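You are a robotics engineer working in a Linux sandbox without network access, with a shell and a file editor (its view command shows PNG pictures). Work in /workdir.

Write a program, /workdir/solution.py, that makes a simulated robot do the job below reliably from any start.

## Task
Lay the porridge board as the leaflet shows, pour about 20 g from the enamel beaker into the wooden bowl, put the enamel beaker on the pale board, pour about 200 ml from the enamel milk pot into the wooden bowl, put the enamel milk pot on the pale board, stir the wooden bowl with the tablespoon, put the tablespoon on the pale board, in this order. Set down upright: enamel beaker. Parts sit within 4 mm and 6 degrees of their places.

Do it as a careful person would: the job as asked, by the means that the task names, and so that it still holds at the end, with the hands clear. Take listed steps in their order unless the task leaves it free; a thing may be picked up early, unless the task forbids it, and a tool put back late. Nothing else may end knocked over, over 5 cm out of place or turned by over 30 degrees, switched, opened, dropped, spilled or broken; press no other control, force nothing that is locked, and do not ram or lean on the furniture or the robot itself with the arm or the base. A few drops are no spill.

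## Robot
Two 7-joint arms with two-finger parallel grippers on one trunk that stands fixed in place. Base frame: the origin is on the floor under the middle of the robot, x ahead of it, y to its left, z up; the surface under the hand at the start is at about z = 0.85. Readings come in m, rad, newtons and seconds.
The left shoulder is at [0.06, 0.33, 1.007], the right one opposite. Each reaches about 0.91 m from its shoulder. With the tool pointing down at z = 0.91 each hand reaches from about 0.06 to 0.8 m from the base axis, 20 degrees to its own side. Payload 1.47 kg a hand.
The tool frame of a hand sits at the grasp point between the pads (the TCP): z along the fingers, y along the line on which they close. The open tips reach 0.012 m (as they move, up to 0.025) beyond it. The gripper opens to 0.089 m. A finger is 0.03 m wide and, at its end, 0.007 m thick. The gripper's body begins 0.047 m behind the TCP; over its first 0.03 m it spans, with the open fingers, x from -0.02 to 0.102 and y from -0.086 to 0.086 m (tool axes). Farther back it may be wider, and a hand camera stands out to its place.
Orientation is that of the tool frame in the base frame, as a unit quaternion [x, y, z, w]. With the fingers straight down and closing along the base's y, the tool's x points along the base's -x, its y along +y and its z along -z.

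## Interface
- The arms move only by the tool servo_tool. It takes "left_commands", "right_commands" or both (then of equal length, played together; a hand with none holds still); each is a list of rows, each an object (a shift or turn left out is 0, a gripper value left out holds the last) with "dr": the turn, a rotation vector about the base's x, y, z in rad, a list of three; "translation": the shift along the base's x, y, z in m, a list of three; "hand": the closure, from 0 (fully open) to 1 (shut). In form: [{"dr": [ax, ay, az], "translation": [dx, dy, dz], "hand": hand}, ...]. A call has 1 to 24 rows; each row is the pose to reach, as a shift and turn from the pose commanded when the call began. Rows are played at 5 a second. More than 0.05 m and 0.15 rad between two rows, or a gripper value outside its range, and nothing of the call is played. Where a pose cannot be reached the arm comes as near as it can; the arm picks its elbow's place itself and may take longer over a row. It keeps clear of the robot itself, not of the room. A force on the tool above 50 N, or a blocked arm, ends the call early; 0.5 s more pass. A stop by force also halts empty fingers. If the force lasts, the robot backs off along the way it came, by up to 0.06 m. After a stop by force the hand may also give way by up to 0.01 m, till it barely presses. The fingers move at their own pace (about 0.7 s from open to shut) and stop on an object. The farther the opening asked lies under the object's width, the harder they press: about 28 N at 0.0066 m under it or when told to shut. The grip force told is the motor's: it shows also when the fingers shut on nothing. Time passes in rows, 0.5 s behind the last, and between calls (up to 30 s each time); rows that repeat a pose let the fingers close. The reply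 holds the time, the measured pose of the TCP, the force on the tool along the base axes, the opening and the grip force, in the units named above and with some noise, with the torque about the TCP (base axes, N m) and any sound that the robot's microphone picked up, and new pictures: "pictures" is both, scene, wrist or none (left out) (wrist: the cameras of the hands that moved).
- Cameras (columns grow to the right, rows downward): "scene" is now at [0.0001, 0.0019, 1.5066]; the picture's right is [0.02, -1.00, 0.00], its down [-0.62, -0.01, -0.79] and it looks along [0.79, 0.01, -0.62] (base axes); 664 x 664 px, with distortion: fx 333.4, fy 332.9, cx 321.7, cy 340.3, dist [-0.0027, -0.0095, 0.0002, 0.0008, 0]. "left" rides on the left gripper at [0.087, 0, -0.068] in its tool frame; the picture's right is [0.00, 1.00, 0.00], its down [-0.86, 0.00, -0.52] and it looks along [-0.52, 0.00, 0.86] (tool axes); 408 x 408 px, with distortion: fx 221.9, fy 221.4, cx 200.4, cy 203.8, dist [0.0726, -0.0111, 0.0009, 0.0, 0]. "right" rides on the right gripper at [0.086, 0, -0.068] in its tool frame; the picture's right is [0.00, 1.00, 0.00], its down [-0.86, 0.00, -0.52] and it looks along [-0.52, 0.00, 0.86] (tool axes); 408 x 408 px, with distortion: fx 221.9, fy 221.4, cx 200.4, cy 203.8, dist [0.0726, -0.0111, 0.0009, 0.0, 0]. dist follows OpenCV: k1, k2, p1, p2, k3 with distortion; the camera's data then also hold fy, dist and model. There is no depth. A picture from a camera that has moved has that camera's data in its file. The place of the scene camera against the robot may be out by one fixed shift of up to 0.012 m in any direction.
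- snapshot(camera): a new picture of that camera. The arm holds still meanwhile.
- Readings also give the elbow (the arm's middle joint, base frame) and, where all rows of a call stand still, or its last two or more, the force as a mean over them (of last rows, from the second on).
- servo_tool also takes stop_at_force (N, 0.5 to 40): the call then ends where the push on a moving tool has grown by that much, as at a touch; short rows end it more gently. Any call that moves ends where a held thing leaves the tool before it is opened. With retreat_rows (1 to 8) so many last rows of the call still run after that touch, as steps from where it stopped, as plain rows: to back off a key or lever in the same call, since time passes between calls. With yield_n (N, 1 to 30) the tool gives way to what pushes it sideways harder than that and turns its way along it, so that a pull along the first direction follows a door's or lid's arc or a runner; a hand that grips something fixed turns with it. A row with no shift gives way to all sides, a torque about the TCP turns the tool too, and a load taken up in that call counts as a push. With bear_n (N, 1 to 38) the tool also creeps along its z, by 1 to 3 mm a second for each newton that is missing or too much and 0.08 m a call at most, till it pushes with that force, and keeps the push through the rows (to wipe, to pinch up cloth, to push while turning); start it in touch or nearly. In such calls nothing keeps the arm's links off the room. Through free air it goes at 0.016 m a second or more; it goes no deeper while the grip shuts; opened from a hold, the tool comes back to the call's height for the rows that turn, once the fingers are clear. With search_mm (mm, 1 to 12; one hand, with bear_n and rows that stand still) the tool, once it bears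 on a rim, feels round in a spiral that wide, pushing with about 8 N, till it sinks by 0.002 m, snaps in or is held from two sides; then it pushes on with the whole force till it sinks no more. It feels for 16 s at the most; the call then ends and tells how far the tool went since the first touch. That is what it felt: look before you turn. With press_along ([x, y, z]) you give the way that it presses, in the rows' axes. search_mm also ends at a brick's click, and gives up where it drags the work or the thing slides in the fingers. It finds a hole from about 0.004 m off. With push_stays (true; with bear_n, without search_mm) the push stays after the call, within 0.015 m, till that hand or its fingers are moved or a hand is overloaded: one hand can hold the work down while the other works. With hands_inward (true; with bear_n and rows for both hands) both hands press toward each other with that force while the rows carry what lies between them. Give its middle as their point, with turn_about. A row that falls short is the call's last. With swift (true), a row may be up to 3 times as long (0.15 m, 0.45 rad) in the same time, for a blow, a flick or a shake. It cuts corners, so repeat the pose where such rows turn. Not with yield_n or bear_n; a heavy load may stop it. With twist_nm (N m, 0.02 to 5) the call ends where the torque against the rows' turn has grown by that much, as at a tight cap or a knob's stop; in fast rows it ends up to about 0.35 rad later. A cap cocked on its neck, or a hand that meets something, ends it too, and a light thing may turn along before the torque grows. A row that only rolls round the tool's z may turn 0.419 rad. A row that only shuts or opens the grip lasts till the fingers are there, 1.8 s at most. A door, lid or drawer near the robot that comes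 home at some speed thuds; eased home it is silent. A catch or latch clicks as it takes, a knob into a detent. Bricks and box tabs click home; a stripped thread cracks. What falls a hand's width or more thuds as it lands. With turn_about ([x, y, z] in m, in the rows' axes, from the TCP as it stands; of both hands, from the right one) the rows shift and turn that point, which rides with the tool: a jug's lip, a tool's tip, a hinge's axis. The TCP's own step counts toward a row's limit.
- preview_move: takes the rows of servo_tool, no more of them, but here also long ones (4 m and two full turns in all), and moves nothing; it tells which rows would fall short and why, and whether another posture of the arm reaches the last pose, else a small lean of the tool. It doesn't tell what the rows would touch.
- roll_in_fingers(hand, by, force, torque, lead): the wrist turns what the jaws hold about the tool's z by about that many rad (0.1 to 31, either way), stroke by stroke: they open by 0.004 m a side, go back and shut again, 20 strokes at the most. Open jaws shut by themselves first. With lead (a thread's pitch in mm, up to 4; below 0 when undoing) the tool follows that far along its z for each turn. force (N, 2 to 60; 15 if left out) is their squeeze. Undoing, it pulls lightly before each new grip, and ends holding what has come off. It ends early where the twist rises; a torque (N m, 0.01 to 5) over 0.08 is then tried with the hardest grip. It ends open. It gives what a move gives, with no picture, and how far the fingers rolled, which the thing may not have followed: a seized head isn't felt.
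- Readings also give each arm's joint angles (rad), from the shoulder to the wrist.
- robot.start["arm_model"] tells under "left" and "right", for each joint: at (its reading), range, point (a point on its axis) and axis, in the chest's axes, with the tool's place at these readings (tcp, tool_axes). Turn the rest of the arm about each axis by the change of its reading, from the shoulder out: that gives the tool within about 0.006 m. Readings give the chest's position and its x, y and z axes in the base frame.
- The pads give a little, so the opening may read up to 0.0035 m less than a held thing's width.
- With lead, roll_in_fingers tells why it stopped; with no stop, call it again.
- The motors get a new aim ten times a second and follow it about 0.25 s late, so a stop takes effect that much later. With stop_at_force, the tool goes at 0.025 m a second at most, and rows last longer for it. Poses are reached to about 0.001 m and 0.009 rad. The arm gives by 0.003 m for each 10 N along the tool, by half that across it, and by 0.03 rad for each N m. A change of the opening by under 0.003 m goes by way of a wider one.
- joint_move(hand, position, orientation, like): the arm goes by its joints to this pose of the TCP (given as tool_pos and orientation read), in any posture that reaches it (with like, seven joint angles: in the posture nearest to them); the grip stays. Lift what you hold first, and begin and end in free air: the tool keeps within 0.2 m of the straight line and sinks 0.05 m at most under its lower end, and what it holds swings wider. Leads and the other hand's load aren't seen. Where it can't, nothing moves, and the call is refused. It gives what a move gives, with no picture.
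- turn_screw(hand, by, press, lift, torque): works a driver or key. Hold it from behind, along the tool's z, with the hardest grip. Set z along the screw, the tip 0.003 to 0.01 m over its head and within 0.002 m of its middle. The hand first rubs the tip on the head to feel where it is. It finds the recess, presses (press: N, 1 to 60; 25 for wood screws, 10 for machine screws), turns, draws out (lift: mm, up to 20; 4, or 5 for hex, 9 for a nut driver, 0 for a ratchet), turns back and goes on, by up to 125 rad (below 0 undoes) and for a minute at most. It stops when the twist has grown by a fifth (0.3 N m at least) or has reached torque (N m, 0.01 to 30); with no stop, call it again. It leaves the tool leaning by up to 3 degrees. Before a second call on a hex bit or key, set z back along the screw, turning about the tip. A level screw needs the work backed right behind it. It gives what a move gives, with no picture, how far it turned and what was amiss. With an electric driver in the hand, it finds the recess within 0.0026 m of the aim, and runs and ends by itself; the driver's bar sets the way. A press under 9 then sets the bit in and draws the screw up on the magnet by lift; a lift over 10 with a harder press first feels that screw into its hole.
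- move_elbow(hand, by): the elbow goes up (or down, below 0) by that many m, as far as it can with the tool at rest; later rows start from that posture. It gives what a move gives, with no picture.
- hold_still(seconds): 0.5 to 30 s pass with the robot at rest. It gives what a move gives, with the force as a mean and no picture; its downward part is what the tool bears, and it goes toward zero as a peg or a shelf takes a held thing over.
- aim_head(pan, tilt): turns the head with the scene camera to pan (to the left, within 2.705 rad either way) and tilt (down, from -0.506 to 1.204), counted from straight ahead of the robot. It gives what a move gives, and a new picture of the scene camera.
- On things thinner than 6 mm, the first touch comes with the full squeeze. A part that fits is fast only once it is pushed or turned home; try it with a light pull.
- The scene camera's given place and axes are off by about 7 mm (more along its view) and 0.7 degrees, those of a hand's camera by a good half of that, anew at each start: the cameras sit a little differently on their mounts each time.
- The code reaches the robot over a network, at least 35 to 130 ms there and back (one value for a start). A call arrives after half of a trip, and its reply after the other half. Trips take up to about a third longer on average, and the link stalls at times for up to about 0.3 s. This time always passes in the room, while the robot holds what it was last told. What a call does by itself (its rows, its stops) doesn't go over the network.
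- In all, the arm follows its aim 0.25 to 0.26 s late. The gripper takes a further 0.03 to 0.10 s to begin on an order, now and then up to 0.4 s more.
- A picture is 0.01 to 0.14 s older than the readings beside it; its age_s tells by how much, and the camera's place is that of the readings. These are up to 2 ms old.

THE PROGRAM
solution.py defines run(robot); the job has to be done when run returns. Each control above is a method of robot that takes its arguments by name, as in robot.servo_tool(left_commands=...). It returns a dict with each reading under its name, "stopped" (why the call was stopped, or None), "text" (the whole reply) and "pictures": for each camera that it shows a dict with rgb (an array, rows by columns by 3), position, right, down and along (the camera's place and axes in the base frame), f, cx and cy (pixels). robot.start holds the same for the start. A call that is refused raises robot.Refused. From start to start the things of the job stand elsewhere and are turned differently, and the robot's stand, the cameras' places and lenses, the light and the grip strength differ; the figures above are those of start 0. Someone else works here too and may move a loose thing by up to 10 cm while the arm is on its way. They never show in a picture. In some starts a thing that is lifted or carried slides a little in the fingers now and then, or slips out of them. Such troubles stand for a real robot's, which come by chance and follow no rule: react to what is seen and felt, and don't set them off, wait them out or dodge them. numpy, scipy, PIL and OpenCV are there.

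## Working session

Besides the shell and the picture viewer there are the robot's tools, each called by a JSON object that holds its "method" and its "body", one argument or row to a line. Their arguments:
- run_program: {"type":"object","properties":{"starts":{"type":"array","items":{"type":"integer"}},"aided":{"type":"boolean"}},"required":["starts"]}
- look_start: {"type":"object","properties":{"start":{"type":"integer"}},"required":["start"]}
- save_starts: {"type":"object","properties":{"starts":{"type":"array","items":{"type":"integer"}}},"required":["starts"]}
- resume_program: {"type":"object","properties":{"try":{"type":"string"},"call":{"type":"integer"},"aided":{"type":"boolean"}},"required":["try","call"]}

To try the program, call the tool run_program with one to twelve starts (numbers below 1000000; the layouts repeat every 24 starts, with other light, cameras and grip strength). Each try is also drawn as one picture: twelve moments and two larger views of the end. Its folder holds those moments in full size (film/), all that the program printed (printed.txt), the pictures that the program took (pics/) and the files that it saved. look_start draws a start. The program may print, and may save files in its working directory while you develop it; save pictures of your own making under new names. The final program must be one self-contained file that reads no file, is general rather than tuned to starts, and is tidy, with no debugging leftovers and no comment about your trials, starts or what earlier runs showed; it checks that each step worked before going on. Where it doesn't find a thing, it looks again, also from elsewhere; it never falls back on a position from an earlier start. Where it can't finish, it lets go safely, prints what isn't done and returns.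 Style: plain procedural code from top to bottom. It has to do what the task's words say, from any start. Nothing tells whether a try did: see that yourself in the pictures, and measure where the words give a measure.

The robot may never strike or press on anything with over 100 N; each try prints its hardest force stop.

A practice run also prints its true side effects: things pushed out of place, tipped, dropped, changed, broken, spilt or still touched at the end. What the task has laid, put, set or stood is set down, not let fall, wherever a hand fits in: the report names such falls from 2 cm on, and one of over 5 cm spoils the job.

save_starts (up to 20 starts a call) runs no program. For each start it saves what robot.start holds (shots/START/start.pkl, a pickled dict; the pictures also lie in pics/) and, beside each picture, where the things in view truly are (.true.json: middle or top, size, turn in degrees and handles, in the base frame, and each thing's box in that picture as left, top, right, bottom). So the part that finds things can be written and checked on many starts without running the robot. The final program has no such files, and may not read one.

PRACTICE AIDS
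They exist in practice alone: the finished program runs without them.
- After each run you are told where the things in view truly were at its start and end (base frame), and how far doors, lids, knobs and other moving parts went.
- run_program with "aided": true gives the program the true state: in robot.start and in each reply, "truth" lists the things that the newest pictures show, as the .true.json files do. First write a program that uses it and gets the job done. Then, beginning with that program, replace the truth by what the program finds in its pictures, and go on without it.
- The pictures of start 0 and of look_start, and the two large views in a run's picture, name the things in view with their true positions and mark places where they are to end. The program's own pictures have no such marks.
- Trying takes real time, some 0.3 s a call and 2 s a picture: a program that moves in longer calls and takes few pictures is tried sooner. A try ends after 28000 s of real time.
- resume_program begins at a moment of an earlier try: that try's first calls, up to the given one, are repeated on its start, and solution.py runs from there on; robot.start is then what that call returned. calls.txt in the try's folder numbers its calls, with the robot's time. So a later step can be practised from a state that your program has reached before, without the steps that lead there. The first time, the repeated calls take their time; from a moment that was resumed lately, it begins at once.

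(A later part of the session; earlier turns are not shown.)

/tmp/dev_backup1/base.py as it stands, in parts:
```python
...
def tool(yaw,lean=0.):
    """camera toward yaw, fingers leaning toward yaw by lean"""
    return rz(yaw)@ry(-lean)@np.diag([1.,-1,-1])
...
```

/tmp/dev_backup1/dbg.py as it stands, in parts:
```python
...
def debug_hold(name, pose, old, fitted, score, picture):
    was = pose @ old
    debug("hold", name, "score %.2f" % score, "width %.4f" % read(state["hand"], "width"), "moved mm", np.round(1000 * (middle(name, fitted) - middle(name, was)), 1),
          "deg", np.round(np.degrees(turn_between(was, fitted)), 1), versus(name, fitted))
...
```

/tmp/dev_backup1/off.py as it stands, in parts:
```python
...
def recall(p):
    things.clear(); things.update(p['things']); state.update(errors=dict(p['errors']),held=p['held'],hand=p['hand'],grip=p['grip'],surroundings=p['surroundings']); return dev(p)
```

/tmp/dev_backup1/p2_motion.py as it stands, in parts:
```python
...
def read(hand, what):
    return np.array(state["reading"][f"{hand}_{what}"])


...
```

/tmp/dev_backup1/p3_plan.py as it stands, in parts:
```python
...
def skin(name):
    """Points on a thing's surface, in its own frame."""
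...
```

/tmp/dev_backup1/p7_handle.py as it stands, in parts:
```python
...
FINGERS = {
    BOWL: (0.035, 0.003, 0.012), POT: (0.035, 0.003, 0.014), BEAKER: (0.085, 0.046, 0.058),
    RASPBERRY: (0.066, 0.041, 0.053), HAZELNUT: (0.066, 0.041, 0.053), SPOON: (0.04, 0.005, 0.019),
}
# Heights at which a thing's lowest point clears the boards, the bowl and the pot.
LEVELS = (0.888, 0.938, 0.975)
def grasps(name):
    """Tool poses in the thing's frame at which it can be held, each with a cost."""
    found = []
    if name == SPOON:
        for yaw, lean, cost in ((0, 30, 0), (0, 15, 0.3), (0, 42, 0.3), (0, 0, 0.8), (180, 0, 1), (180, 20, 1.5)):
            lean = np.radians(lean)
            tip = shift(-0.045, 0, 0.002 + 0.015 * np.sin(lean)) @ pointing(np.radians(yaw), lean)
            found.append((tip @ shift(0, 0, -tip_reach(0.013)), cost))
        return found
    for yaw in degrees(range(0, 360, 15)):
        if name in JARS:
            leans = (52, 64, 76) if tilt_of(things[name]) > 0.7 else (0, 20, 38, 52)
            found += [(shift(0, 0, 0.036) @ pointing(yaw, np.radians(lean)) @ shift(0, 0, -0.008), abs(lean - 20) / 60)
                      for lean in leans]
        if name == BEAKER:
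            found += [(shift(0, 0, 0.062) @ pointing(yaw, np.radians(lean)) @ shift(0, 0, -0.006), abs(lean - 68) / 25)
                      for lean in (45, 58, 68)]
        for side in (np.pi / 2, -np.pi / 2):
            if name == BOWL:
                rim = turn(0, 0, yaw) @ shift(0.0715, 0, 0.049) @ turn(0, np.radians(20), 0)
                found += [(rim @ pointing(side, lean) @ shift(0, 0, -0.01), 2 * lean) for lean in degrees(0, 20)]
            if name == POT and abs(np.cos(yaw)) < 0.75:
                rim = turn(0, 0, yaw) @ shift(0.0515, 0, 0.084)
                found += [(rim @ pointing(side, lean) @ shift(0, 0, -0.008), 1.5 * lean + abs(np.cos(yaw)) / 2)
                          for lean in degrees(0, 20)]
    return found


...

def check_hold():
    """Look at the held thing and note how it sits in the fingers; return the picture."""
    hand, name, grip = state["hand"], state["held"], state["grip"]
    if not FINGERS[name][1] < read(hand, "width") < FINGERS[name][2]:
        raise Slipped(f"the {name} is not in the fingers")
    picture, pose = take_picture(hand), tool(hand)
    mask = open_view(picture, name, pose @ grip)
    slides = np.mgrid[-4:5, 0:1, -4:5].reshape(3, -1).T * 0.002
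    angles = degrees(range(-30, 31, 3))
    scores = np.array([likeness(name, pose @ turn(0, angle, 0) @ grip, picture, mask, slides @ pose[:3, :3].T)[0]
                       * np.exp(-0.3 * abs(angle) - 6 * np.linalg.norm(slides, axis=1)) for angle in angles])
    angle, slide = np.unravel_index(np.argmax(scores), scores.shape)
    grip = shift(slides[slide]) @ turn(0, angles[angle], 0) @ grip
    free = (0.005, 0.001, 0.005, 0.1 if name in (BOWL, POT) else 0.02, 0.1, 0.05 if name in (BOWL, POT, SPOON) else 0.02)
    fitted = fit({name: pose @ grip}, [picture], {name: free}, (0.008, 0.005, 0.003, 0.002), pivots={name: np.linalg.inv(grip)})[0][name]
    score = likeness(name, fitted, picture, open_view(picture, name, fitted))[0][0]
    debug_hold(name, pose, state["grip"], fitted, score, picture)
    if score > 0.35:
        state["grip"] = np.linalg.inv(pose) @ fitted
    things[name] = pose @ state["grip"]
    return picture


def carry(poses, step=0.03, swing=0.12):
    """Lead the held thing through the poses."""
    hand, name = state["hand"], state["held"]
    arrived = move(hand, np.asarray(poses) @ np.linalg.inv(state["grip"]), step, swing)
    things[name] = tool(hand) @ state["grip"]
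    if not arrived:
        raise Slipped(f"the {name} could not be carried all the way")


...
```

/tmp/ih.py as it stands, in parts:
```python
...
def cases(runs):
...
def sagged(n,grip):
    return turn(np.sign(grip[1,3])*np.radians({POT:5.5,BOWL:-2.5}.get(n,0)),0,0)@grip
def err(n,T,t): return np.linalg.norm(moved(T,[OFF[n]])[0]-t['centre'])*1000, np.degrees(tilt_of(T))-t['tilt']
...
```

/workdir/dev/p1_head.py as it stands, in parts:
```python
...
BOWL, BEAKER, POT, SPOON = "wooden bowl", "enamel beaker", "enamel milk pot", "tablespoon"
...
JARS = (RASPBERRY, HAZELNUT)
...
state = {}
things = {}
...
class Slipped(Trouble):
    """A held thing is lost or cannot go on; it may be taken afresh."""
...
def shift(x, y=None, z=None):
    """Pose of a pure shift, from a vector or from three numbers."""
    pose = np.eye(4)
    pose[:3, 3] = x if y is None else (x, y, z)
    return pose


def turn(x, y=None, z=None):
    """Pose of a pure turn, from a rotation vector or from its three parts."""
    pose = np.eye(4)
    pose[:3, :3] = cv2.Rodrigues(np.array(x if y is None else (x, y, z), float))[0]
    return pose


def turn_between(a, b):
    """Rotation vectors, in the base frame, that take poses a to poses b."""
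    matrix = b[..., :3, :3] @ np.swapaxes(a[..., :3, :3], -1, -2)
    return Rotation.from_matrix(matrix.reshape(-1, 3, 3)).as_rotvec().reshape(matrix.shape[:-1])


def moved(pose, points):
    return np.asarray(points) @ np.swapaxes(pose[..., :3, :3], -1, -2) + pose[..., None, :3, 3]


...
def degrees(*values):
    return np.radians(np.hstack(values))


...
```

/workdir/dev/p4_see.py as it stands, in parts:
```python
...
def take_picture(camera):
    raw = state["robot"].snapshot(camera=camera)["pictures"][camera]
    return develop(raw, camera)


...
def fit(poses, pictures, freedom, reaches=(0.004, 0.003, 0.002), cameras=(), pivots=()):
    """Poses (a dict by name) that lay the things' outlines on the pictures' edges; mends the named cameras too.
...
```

View /tmp/m0.png

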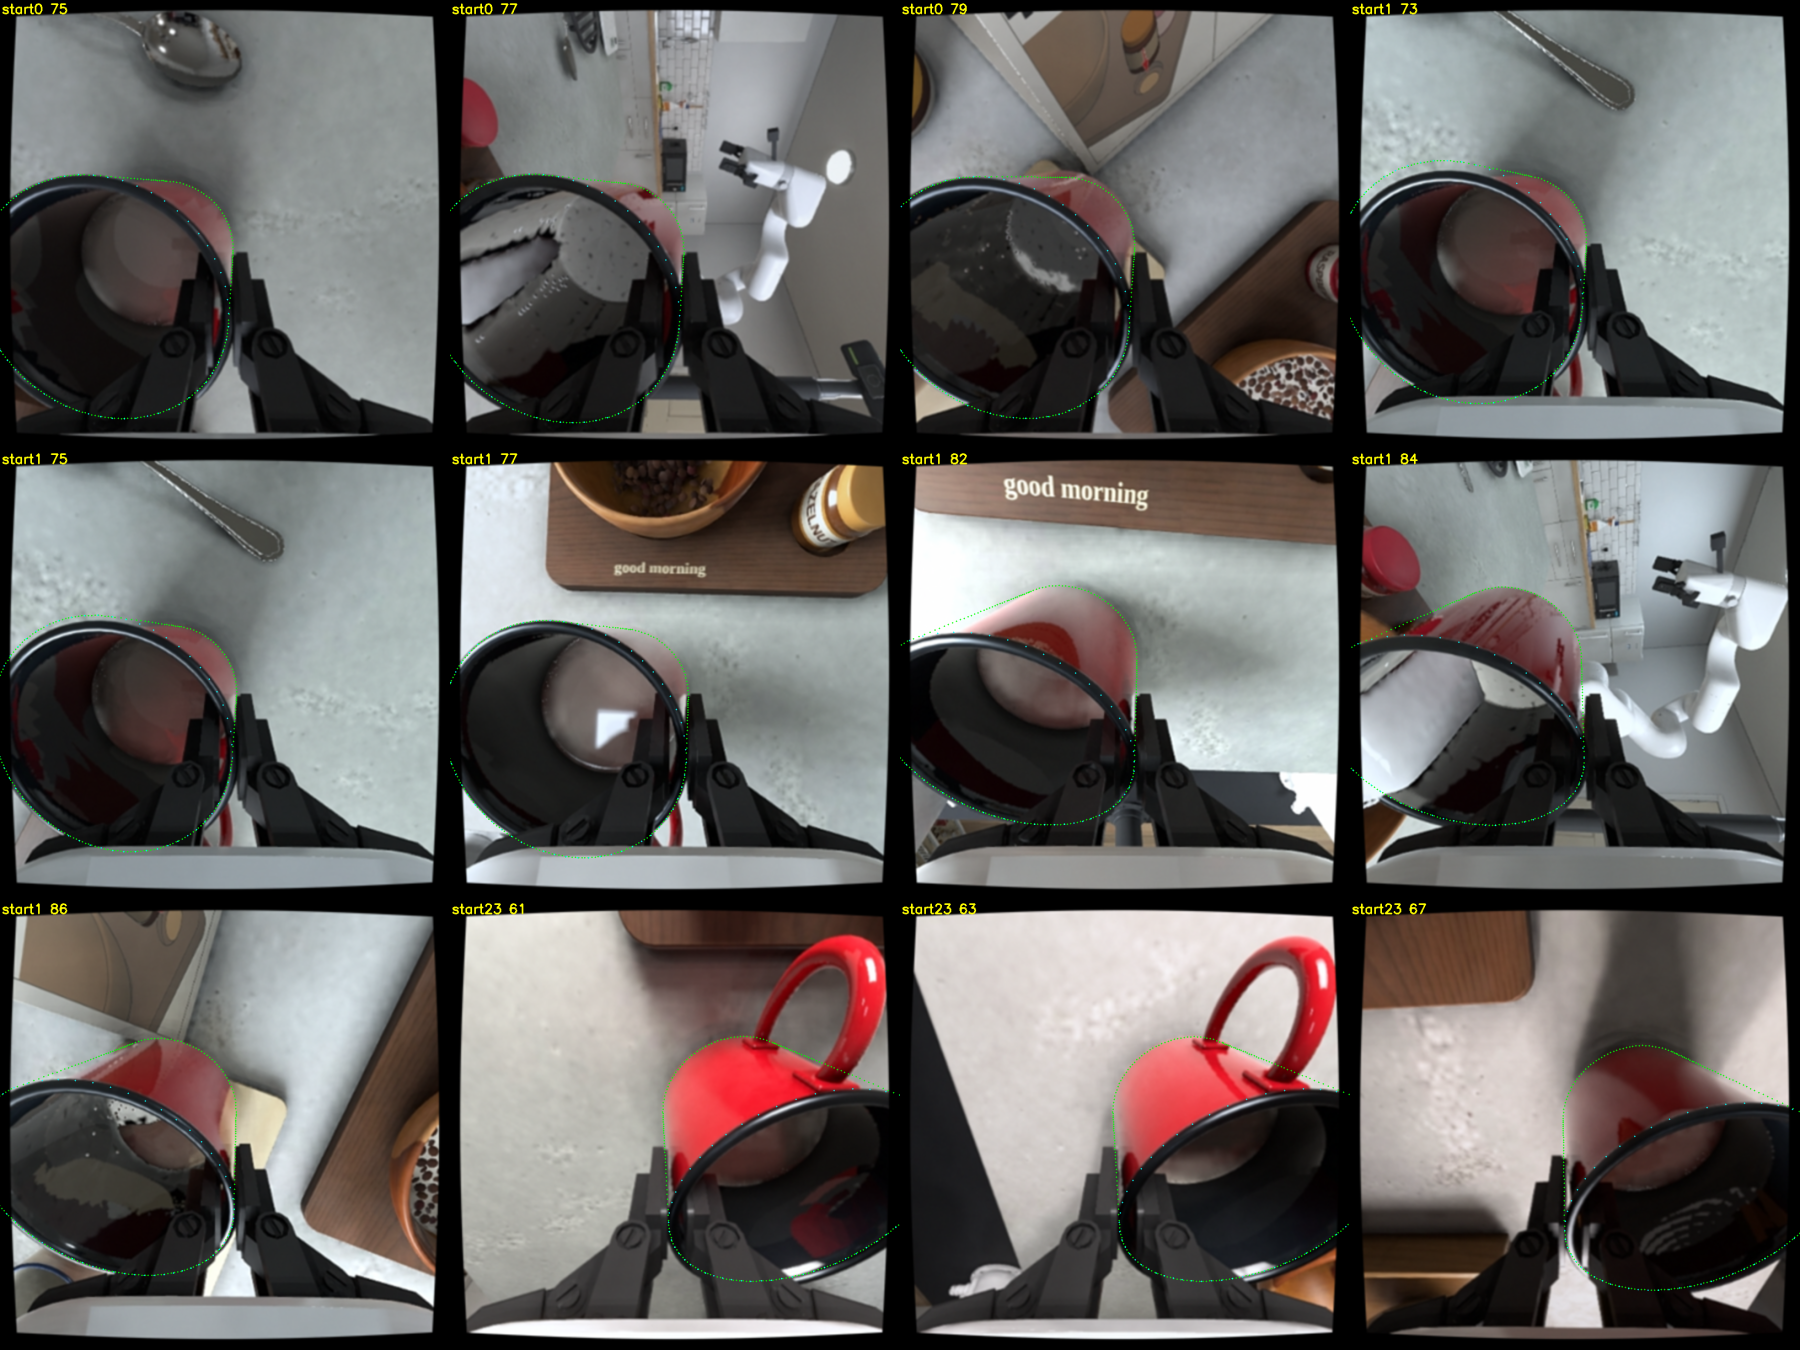

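```bash
cd /workdir; python3 - <<'E'
s=open('/workdir/dev/p7_handle.py').read()
a=s.index("def check_hold"); b=s.index("def carry(")
s=s[:a]+'''def held_fit(name, pose, grip, picture):
    """How a held thing sits in the fingers: as it did, unless the picture clearly shows that it has slid."""
    def fitted(start, free, reaches):
        poses, agreed = fit({name: pose @ start}, [picture], {name: free}, reaches, pivots={name: np.linalg.inv(start)})
        return np.linalg.inv(pose) @ poses[name], agreed

    best, best_score = grip, fitted(grip, (3e-4, 3e-4, 3e-4, 0.004, 0.004, 0.004), (0.002, 0.002))[1] + 0.08
    down = -pose[2, :3] * (1, 0, 1)
    for angle in degrees(0, 8, -8, 16, -16, 26, -26):
        for drop in (0, 0.005, 0.011):
            start, score = fitted(shift(drop * down) @ turn(0, angle, 0) @ grip, LOOSE[name], (0.005, 0.003, 0.002))
            slide = np.linalg.norm(moved(start, skin(name)) - moved(grip, skin(name)), axis=1).mean()
            score -= 6 * slide + 0.3 * np.linalg.norm(turn_between(grip, start))
            if slide > (0.002 if name in JARS else 0.0035) and score > best_score:
                best, best_score = start, score
    return best


def check_hold():
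    """Look at the held thing and note how it sits in the fingers; return the picture."""
    hand, name = state["hand"], state["held"]
    if not FINGERS[name][1] < read(hand, "width") < FINGERS[name][2]:
        raise Slipped(f"the {name} is not in the fingers")
    picture, pose = take_picture(hand), tool(hand)
    grip = held_fit(name, pose, state["grip"], picture)
    debug_hold(name, pose, state["grip"], pose @ grip, 0, picture)
    state["grip"], things[name] = grip, pose @ grip
    return picture


'''+s[b:]
s=s.replace('''# Heights at which''','''# How far a held thing may plausibly sit from a first guess, along and about the tool's axes.
LOOSE = {name: (0.002, 0.0005, 0.002, 0.03 if name in (BOWL, POT) else 0.005, 0.03, 0.02 if name in (BOWL, POT) else 0.005)
         for name in FINGERS}
# Heights at which''')
s=s.replace("turn(0, np.radians(20), 0)","turn(0, np.radians(17.5), 0)")
open('/workdir/dev/p7_handle.py','w').write(s)
E
cat > /tmp/ih3.py <<'E'
__name__='x'; exec(open('/tmp/ih.py').read())
import time
R={}
for run,i,p,n,first,t in sorted(cases(eval(sys.argv[1])),key=lambda c:c[3]):
    if len(sys.argv)>2 and n!=eval(sys.argv[2]): continue
    q=recall(p); T=p['tool'][p['hand']]; g=sagged(n,first) if n==POT else first
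    if err(n,T@g,t)[0]>5: tag='*'
    else: tag=' '
    out=[]; down=-T[2,:3]*(1,0,1); t0=time.time()
    for drop,ang in ((0,0),(0.004,0),(0.009,0),(0,10),(0.006,-12),(0,20)):
        g0=turn(0,-np.radians(ang),0)@shift(-drop*down)@g
        r=held_fit(n,T,g0,q); e=err(n,T@r,t)[0]; a=np.degrees(np.linalg.norm(turn_between(r,g)))
        out.append('%s%4.1f/%2.0f'%('=' if r is g0 else ' ',e,a))
        if tag==' ': R.setdefault((n,drop,ang),[]).append((e,a))
    print(tag,run[4:],i,n[:12],' '.join(out),'%.1fs'%((time.time()-t0)/6))
for k,v in R.items(): print(k,np.round(np.percentile(v,[50,90,100],axis=0).T,1).tolist())
E
OMP_NUM_THREADS=1 python3 /tmp/ih3.py "('014_start0','014_start1','014_start23')"
```

```text
  start0 66 enamel beake   4.2/ 8   3.9/ 7   2.6/ 0   2.9/ 1   6.3/11   3.2/ 6 0.4s
  start0 68 enamel beake   4.6/ 8 = 4.6/ 0   8.5/ 8   2.3/ 2   4.0/12   5.8/12 0.4s
  start0 70 enamel beake   3.8/ 7   3.8/ 7   3.3/ 0   3.6/ 1   2.5/ 5   4.5/ 2 0.3s
  start1 64 enamel beake   2.9/ 7   3.0/ 7   3.6/ 0   3.8/ 1   2.0/ 3   4.7/ 2 0.3s
  start1 66 enamel beake   5.7/ 6   2.1/ 0   2.1/ 0   3.3/ 1   5.2/12   6.0/11 0.3s
  start1 68 enamel beake   2.4/ 7   2.4/ 7   4.1/ 0   4.4/ 1   2.3/ 3   5.3/ 2 0.3s
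  start23 46 enamel beake = 0.7/ 0   3.4/ 6   3.5/ 6   2.1/ 5   0.7/ 3   1.0/ 2 0.3s
  start23 48 enamel beake   2.5/ 6   1.6/ 5   1.6/ 5 = 4.1/10   1.5/ 3   3.2/12 0.3s
  start23 52 enamel beake   3.1/ 6   2.5/ 5   2.4/ 2   2.4/ 2   2.1/ 3   2.2/ 4 0.3s
  start23 54 enamel beake   2.4/ 7   1.8/ 2   1.8/ 2   1.3/ 5   0.8/ 4   1.3/ 5 0.3s
  start23 56 enamel beake   3.9/ 6   3.2/ 5   2.5/ 2   2.5/ 2   2.9/ 4   3.0/ 5 0.3s
  start0 75 enamel milk    4.8/ 1   3.1/ 1   3.3/ 1  12.1/ 9   2.9/ 1   3.0/ 1 0.3s
  start0 77 enamel milk  = 3.0/ 0 = 3.0/ 0   7.8/ 7 = 7.2/10   2.8/ 2   2.7/ 2 0.3s
  start0 79 enamel milk    8.7/ 9   7.3/ 9   2.7/ 6   3.7/ 6   3.6/ 6   3.7/ 6 0.3s
  start1 73 enamel milk    3.2/ 2   3.4/ 1   3.5/ 2   2.9/ 2   7.9/ 3  26.5/28 0.3s
  start1 75 enamel milk    3.0/ 2   3.3/ 1   1.3/ 1   2.4/ 2   2.6/ 2  14.8/12 0.3s
  start1 77 enamel milk    4.5/ 1   4.7/ 2   2.8/ 2   4.8/ 1   4.6/ 3  18.3/19 0.3s
  start1 82 enamel milk    5.6/ 1   2.8/ 1   2.9/ 1   2.0/ 0   8.0/ 4 =17.6/20 0.3s
  start1 84 enamel milk  = 3.7/ 0  11.4/15   3.9/ 2   4.1/ 2   1.3/ 2 =16.3/20 0.3s
  start1 86 enamel milk    3.0/ 1   1.4/ 2   3.1/ 1   3.0/ 1   3.1/ 2   3.5/ 4 0.3s
  start23 61 enamel milk  = 3.0/ 0   2.4/ 0   2.5/ 1   2.3/ 0   1.6/ 2 =17.6/20 0.3s
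  start23 63 enamel milk    8.1/ 1   2.9/ 1   2.9/ 1   2.7/ 1   3.7/ 3   3.7/ 3 0.2s
  start23 67 enamel milk  = 3.3/ 0   3.4/ 1   3.1/ 1   1.5/ 1   5.7/ 3 =16.8/20 0.2s
  start23 69 enamel milk  = 4.9/ 0 = 4.5/ 0 = 4.1/ 0   4.1/ 2   6.4/ 5 =17.0/20 0.2s
  start23 71 enamel milk  = 3.0/ 0 = 2.4/ 0   4.2/ 1   2.3/ 1   2.6/ 1 =17.1/20 0.3s
  start0 58 hazelnut jar = 0.8/ 0   1.0/ 1   1.0/ 1 = 3.1/10   0.9/ 2   8.0/19 0.3s
  start0 60 hazelnut jar   2.0/ 1   2.0/ 1   2.1/ 1   5.0/10   2.7/ 4   5.7/12 0.3s
* start1 32 hazelnut jar = 5.9/ 0 = 3.2/ 0 = 5.0/ 0  14.7/19   6.8/12 = 5.8/20 0.3s
* start1 34 hazelnut jar   4.6/26   2.0/16   4.5/ 9   2.0/18   4.4/ 6   2.9/20 0.3s
* start1 40 hazelnut jar   1.0/22   1.1/21   1.1/21 = 9.0/10   1.0/21  16.0/21 0.3s
* start1 42 hazelnut jar   1.5/22   1.5/22   1.5/21 = 9.2/10   1.5/22  16.0/21 0.3s
* start1 48 hazelnut jar   1.4/22   1.5/22   1.4/23   1.5/22   1.4/23  16.3/21 0.3s
* start1 50 hazelnut jar   1.0/22   1.0/22   1.1/23  13.3/ 9   1.0/23  18.9/28 0.3s
* start1 56 hazelnut jar   1.2/22   1.2/22   5.4/ 8   1.3/21   1.2/21  15.3/20 0.3s
* start1 58 hazelnut jar   0.9/21   0.8/21   1.2/20   1.1/21   0.8/21  15.6/20 0.3s
  start23 32 hazelnut jar = 1.0/ 0   1.5/ 0   1.5/ 0   4.8/11   1.4/ 1 = 6.4/20 0.3s
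  start23 38 hazelnut jar   1.5/ 0   1.6/ 0   1.5/ 0   4.5/11   1.5/ 0 = 5.4/20 0.3s
  start23 40 hazelnut jar   1.5/ 5   5.5/10   6.1/10   4.2/20   2.3/ 4   4.5/21 0.3s
  start0 50 raspberry ja = 0.4/ 0   0.8/ 0   0.7/ 1 = 3.5/10   1.5/ 5 = 6.5/20 0.3s
  start0 52 raspberry ja = 0.7/ 0   1.9/ 5   5.9/10 = 2.8/10   2.1/ 5   4.7/20 0.3s
  start1 24 raspberry ja = 1.5/ 0   2.0/ 1   2.0/ 1   3.5/12   2.1/ 0 = 7.5/20 0.3s
  start1 26 raspberry ja   1.3/ 2   0.8/ 1   4.2/17   4.0/18   1.9/ 4   4.6/20 0.3s
  start23 24 raspberry ja = 0.9/ 0   1.3/ 0   1.5/ 0 = 3.8/10   1.7/ 3   4.1/12 0.3s
  start23 26 raspberry ja = 1.2/ 0   1.9/ 5   1.9/ 5   4.4/19   1.6/ 2   4.7/20 0.3s
  start0 84 tablespoon  11.8/ 8  10.2/ 9  11.0/ 8 = 7.6/10  15.4/12   6.2/20 0.3s
  start0 86 tablespoon  10.2/ 0   7.8/ 1   8.9/ 9   2.2/ 3  12.0/11   6.8/ 4 0.3s
  start1 91 tablespoon = 1.1/ 0   2.3/ 3   8.2/ 5   1.8/ 4   1.7/ 3 =21.4/20 0.3s
  start1 97 tablespoon   5.8/ 1   6.6/ 0   2.2/ 1   2.3/ 2   8.6/12 =20.8/20 0.3s
  start1 103 tablespoon = 0.3/ 0   2.0/ 1   3.3/ 1 =10.6/10 =18.6/12 =21.2/20 0.3s
  start1 105 tablespoon = 1.0/ 0 = 3.9/ 0   3.1/ 1  24.9/18 =14.6/12  24.1/21 0.3s
  start1 107 tablespoon = 0.9/ 0 = 3.9/ 0   3.0/ 0 =11.3/10 =17.8/12  25.3/19 0.3s
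  start23 77 tablespoon  11.4/ 0  15.7/ 9 = 9.7/ 0 = 9.2/10  15.3/11 =17.5/20 0.3s
* start23 79 tablespoon  11.2/ 2   8.8/ 7  18.1/ 7 =16.0/10  10.0/12 =23.6/20 0.3s
  start23 83 tablespoon = 3.3/ 0   8.3/ 6   6.6/ 1  10.4/ 3   2.7/ 3  29.0/19 0.3s
  start23 85 tablespoon   8.5/ 7   4.2/ 1   4.6/ 1   3.5/ 3   5.8/ 3  27.1/28 0.3s
  start23 87 tablespoon = 3.3/ 0 = 4.4/ 0   3.6/ 1 = 9.9/10   5.5/12 =18.9/20 0.3s
  start0 18 wooden bowl  14.7/ 1  12.7/ 2   2.8/ 2  14.6/10  11.3/19  14.9/11 0.2s
* start0 20 wooden bowl   5.1/ 1 =19.6/ 0 =24.1/ 0   4.6/ 2  31.4/20 =24.4/20 0.2s
  start0 26 wooden bowl  16.2/16  16.8/16   6.4/16  17.0/17   8.7/19  19.0/20 0.2s
  start0 28 wooden bowl  16.4/16   6.7/16   6.7/16  16.1/11   5.2/13  17.0/12 0.2s
  start0 34 wooden bowl = 1.4/ 0   2.0/ 1   2.2/ 2  13.8/17   7.2/12  14.2/20 0.2s
  start0 36 wooden bowl   7.7/ 9 = 2.8/ 0   2.2/ 0  13.5/17   7.0/12  14.8/19 0.2s
  start0 42 wooden bowl = 3.3/ 0 = 1.6/ 0   1.8/ 0  14.5/17   8.1/13  18.0/18 0.2s
  start0 44 wooden bowl  13.1/ 9 = 2.0/ 0   7.2/ 9  10.7/10   8.6/13  10.9/12 0.2s
  start1 16 wooden bowl   9.7/ 2   3.6/ 1 = 5.5/ 0  12.3/11   5.9/12  13.7/12 0.2s
  start1 18 wooden bowl   9.9/ 8   1.9/ 0   1.5/ 1   4.4/ 5   6.8/11  14.5/19 0.2s
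  start23 16 wooden bowl   5.2/ 2 = 2.8/ 0   2.5/ 1 =10.0/10   5.7/12  18.1/21 0.2s
  start23 18 wooden bowl  12.9/ 8 = 3.1/ 0   2.7/ 1  14.9/16   6.0/ 3  17.9/19 0.2s
('enamel beaker', 0, 0) [[3.1, 4.6, 5.7], [6.5, 7.7, 7.9]]
('enamel beaker', 0.004, 0) [[3.0, 3.9, 4.6], [5.3, 7.2, 7.4]]
('enamel beaker', 0.009, 0) [[2.6, 4.1, 8.5], [1.9, 6.5, 8.1]]
('enamel beaker', 0, 10) [[2.9, 4.1, 4.4], [1.8, 5.0, 10.0]]
('enamel beaker', 0.006, -12) [[2.3, 5.2, 6.3], [3.5, 11.8, 12.0]]
('enamel beaker', 0, 20) [[3.2, 5.8, 6.0], [4.6, 11.8, 12.0]]
('enamel milk pot', 0, 0) [[3.5, 7.3, 8.7], [0.8, 1.5, 9.5]]
('enamel milk pot', 0.004, 0) [[3.2, 6.5, 11.4], [1.1, 6.8, 14.8]]
('enamel milk pot', 0.009, 0) [[3.1, 4.2, 7.8], [1.0, 4.7, 6.6]]
('enamel milk pot', 0, 10) [[3.0, 6.5, 12.1], [1.5, 8.1, 10.0]]
('enamel milk pot', 0.006, -12) [[3.3, 7.5, 8.0], [2.5, 4.5, 5.6]]
('enamel milk pot', 0, 20) [[16.5, 18.1, 26.5], [19.6, 20.0, 28.3]]
('hazelnut jar', 0, 0) [[1.5, 1.8, 2.0], [0.2, 3.8, 5.4]]
('hazelnut jar', 0.004, 0) [[1.6, 4.1, 5.5], [0.6, 6.3, 9.6]]
('hazelnut jar', 0.009, 0) [[1.5, 4.5, 6.1], [0.6, 6.5, 9.9]]
('hazelnut jar', 0, 10) [[4.5, 4.9, 5.0], [10.6, 16.1, 19.7]]
('hazelnut jar', 0.006, -12) [[1.5, 2.5, 2.7], [2.3, 4.1, 4.4]]
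('hazelnut jar', 0, 20) [[5.7, 7.4, 8.0], [20.0, 20.5, 20.9]]
('raspberry jar', 0, 0) [[1.0, 1.4, 1.5], [0.0, 0.8, 1.5]]
('raspberry jar', 0.004, 0) [[1.6, 1.9, 2.0], [0.8, 5.4, 5.4]]
('raspberry jar', 0.009, 0) [[1.9, 5.1, 5.9], [3.0, 13.6, 17.5]]
('raspberry jar', 0, 10) [[3.6, 4.2, 4.4], [11.1, 18.5, 18.9]]
('raspberry jar', 0.006, -12) [[1.8, 2.1, 2.1], [3.4, 5.0, 5.3]]
('raspberry jar', 0, 20) [[4.7, 7.0, 7.5], [20.0, 20.2, 20.4]]
('tablespoon', 0, 0) [[3.3, 11.4, 11.8], [0.0, 7.1, 8.0]]
('tablespoon', 0.004, 0) [[4.4, 10.2, 15.7], [0.7, 8.6, 8.7]]
('tablespoon', 0.009, 0) [[4.6, 9.7, 11.0], [0.9, 8.5, 9.2]]
('tablespoon', 0, 10) [[9.2, 11.3, 24.9], [10.0, 10.0, 17.8]]
('tablespoon', 0.006, -12) [[12.0, 17.8, 18.6], [11.5, 12.0, 12.0]]
('tablespoon', 0, 20) [[21.2, 27.1, 29.0], [20.0, 21.0, 28.4]]
('wooden bowl', 0, 0) [[9.9, 16.2, 16.4], [7.7, 15.5, 15.9]]
('wooden bowl', 0.004, 0) [[2.8, 12.7, 16.8], [0.4, 16.0, 16.2]]
('wooden bowl', 0.009, 0) [[2.7, 6.7, 7.2], [1.0, 15.9, 15.9]]
('wooden bowl', 0, 10) [[13.8, 16.1, 17.0], [10.9, 17.4, 17.4]]
('wooden bowl', 0.006, -12) [[7.0, 8.7, 11.3], [12.3, 18.5, 19.1]]
('wooden bowl', 0, 20) [[14.9, 18.1, 19.0], [18.6, 19.8, 20.8]]
```

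```bash
cd /workdir; wc -l dev/*.py; cat dev/build.sh; cat dev/p1_head.py dev/p2_motion.py
```

```text
    84 dev/base.py
    15 dev/data.py
    62 dev/dbg.py
    34 dev/e1.py
    30 dev/e2.py
    46 dev/e3.py
    82 dev/e4.py
    18 dev/e5.py
    30 dev/e6.py
    31 dev/e7.py
    27 dev/e8.py
    63 dev/mock.py
    55 dev/off.py
   126 dev/p1_head.py
   101 dev/p2_motion.py
   181 dev/p3_plan.py
   362 dev/p4_see.py
   144 dev/p5_find.py
   130 dev/p6_look.py
   261 dev/p7_handle.py
   175 dev/p8_steps.py
    16 dev/sheet.py
    92 dev/vis.py
     7 dev/x_nopour.py
  2172 total
#!/bin/bash
# build.sh [extra files]: development build
cd /workdir/dev; cat p1_head.py p2_motion.py p3_plan.py p4_see.py p5_find.py p6_look.py p7_handle.py p8_steps.py dbg.py "$@" > ../solution.py; python3 -m py_compile ../solution.py && echo built
"""Lay the porridge board, pour from the beaker and the milk pot, stir, and clear the tools away."""
import cv2
import numpy as np
from scipy.spatial.transform import Rotation

TABLE = 0.85
UP = np.array([0.0, 0.0, 1.0])
HANDS = ("left", "right")
SIDE = {"left": 1.0, "right": -1.0}
OPEN = 0.089
CAMERA = (0.087, 0.0, -0.068)
GRAM = 0.00981
# Joint angles with the elbow up and the hand high beside the work, out of the head camera's view.
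RESTING = np.array([-0.45, -0.9, 0.0, 2.2, 0.0, 1.5, -0.45])

BOARD, PALE = "porridge board", "pale board"
BOWL, BEAKER, POT, SPOON = "wooden bowl", "enamel beaker", "enamel milk pot", "tablespoon"
RASPBERRY, HAZELNUT = "raspberry jar", "hazelnut jar"
JARS = (RASPBERRY, HAZELNUT)
NAMES = (BOARD, PALE, BOWL, POT, RASPBERRY, HAZELNUT, BEAKER, SPOON)

# Length, width, thickness and corner radius of the two boards.
SLAB = {BOARD: (0.28, 0.19, 0.016, 0.019), PALE: (0.32, 0.15, 0.011, 0.01)}
# The leaflet's parts in their order, each with the middle of its recess in the board's frame.
RECESS = {BOWL: (-0.04, 0.0, 0.007), RASPBERRY: (0.092, 0.042, 0.007), HAZELNUT: (0.092, -0.042, 0.007)}
# Outer wall of each round thing as (radius, height), from the foot to the top.
JAR_WALL = ((0.022, 0.0), (0.024, 0.003), (0.024, 0.034), (0.0225, 0.052))
WALL = {
    BOWL: ((0.038, 0.0), (0.051, 0.01), (0.063, 0.025), (0.0717, 0.04), (0.076, 0.055), (0.0757, 0.063)),
    BEAKER: ((0.0228, 0.0), (0.027, 0.08), (0.0283, 0.0845)),
    POT: ((0.046, 0.0), (0.051, 0.006), (0.052, 0.094), (0.055, 0.0985)),
    RASPBERRY: JAR_WALL,
    HAZELNUT: JAR_WALL,
}

WORKTOP = ((0.22, -0.55), (0.84, 0.55))
# Likeness in the pictures from which a thing may be there, and from which it surely is.
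LIKE_ENOUGH = 0.55
SURE = {name: 0.65 if name == SPOON else 0.72 for name in NAMES}

state = {}
things = {}


class Trouble(Exception):
    """A step cannot be finished."""


class Slipped(Trouble):
    """A held thing is lost or cannot go on; it may be taken afresh."""


# ---------------------------------------------------------------- geometry


def shift(x, y=None, z=None):
    """Pose of a pure shift, from a vector or from three numbers."""
    pose = np.eye(4)
    pose[:3, 3] = x if y is None else (x, y, z)
    return pose


def turn(x, y=None, z=None):
    """Pose of a pure turn, from a rotation vector or from its three parts."""
    pose = np.eye(4)
    pose[:3, :3] = cv2.Rodrigues(np.array(x if y is None else (x, y, z), float))[0]
    return pose


def turn_between(a, b):
    """Rotation vectors, in the base frame, that take poses a to poses b."""
    matrix = b[..., :3, :3] @ np.swapaxes(a[..., :3, :3], -1, -2)
    return Rotation.from_matrix(matrix.reshape(-1, 3, 3)).as_rotvec().reshape(matrix.shape[:-1])


def moved(pose, points):
    return np.asarray(points) @ np.swapaxes(pose[..., :3, :3], -1, -2) + pose[..., None, :3, 3]


def standing(x, y, z, yaw=0.0):
    return shift(x, y, z) @ turn(0, 0, yaw)


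def yaw_of(pose):
    return np.arctan2(pose[1, 0], pose[0, 0])


def tilt_of(pose):
    return np.arccos(np.clip(pose[2, 2], -1, 1))


def apart(a, b):
    return np.linalg.norm(a[:2, 3] - b[:2, 3])


def pointing(yaw, lean=0.0):
    """Tool turned down, its camera toward yaw and its fingers leaning that way."""
    return turn(0, 0, yaw) @ turn(0, -lean, 0) @ turn(np.pi, 0, 0)


def degrees(*values):
    return np.radians(np.hstack(values))


def ring(radius, z, count=48):
    angle = np.arange(count) * 2 * np.pi / count
    return np.c_[radius * np.cos(angle), radius * np.sin(angle), np.full(count, z)]


def between(ways, step, swing):
    """Poses along each way (ways: n x waypoints x 4 x 4), without its first, and the leg of each."""
    poses, legs = [], []
    for leg in range(ways.shape[1] - 1):
        a, b = ways[:, leg], ways[:, leg + 1]
        line, twist = b[:, :3, 3] - a[:, :3, 3], turn_between(a, b)
        length = max(np.linalg.norm(line, axis=1).max() / step, np.linalg.norm(twist, axis=1).max() / swing)
        count = max(1, int(np.ceil(length)))
        for part in np.arange(1, count + 1) / count:
            pose = a.copy()
            pose[:, :3, :3] = Rotation.from_rotvec(twist * part).as_matrix() @ a[:, :3, :3]
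            pose[:, :3, 3] += line * part
            poses.append(pose)
            legs.append(leg)
    return np.stack(poses, 1), np.array(legs)


# ---------------------------------------------------------------- readings and moves


def call(control, **arguments):
    state["reading"] = getattr(state["robot"], control)(**arguments)
    return state["reading"]


def read(hand, what):
    return np.array(state["reading"][f"{hand}_{what}"])


def other(hand):
    return HANDS[hand == "left"]


def tool(hand):
    pose = shift(read(hand, "tool_pos"))
    pose[:3, :3] = Rotation.from_quat(read(hand, "orientation")).as_matrix()
    return pose


def closure(width):
    return float(np.clip(1 - width / OPEN, 0, 1))


def move(hand, way, step=0.04, swing=0.13, width=None, **options):
    """Lead the tool through the poses of way; tell whether it came to the last one."""
    poses = between(np.array([[tool(hand), *way]]), step, swing)[0][0]
    for first in range(0, len(poses), 24):
        begin = tool(hand)
        part = poses[first:first + 24]
        rows = [{"translation": (p[:3, 3] - begin[:3, 3]).tolist(), "dr": turn_between(begin, p).tolist()} for p in part]
        if width is not None:
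            rows[0]["hand"] = closure(width)
        reply = call("servo_tool", **{f"{hand}_commands": rows}, **options)
        end = tool(hand)
        off = np.linalg.norm(end[:3, 3] - part[-1, :3, 3]) + 0.1 * np.linalg.norm(turn_between(end, part[-1]))
        if reply["stopped"] or off > 0.009:
            debug("move ended", hand, reply["stopped"], off, read(hand, "joint angles"))
            return False
    return True


def set_fingers(hand, width):
    call("servo_tool", **{f"{hand}_commands": [{"hand": closure(width)}] * 2})
    return float(read(hand, "width"))


def weigh(hand, seconds):
    """Grams that hang on the tool, as a mean over so many seconds."""
    count = int(np.ceil(seconds / 30))
    forces = [call("hold_still", seconds=seconds / count)[f"{hand}_mean force"][2] for _ in range(count)]
    return -float(np.mean(forces)) / GRAM


# ---------------------------------------------------------------- arm model


def chain(hand, joints):
    """Tool poses, and a point on and the direction of each joint's axis, for n x 7 joint angles."""
    model = state["arms"][hand]
    link = np.tile(state["chest"], (len(joints), 1, 1))
    points, axes = [], []
    for index in range(7):
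        point, axis = np.array(model["point"][index]), np.array(model["axis"][index])
        axis /= np.linalg.norm(axis)
        points.append(link[:, :3, :3] @ point + link[:, :3, 3])
        axes.append(link[:, :3, :3] @ axis)
        cross = np.cross(np.eye(3), axis)
        angle = (joints[:, index] - model["at"][index])[:, None, None]
        joint = np.tile(np.eye(4), (len(joints), 1, 1))
        joint[:, :3, :3] += np.sin(angle) * cross + (1 - np.cos(angle)) * (cross @ cross)
        joint[:, :3, 3] = point - joint[:, :3, :3] @ point
        link = link @ joint
    end = shift(model["tcp"])
    end[:3, :3] = np.transpose(model["tool_axes"])
    return link @ end, np.stack(points, 1), np.stack(axes, 1)


def follow(hand, joints, poses):
    """Joint angles, misses and joint places as the arm follows n x k poses with the least joint motion."""
    low, high = np.transpose(state["arms"][hand]["range"])
    joints = np.tile(joints, (len(poses), 1))
    trail, misses, places = [], [], []
    for goal in np.swapaxes(poses, 0, 1):
        for attempt in range(4):
            pose, points, axes = chain(hand, joints)
            twist = 0.5 * np.cross(pose[:, :3, :3], goal[:, :3, :3], axis=1).sum(2)
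            error = np.c_[goal[:, :3, 3] - pose[:, :3, 3], 0.3 * twist]
            if attempt < 3:
                lever = np.concatenate([np.cross(axes, pose[:, None, :3, 3] - points), 0.3 * axes], 2)
                normal = np.swapaxes(lever, 1, 2) @ lever + 1e-4 * np.eye(6)
                change = (lever @ np.linalg.solve(normal, error[..., None]))[..., 0]
                joints = np.clip(joints + np.clip(change, -0.3, 0.3), low, high)
        trail.append(joints)
        misses.append(np.linalg.norm(error, axis=1))
        places.append(points)
    return np.stack(trail, 1), np.stack(misses, 1), np.stack(places, 1)
```

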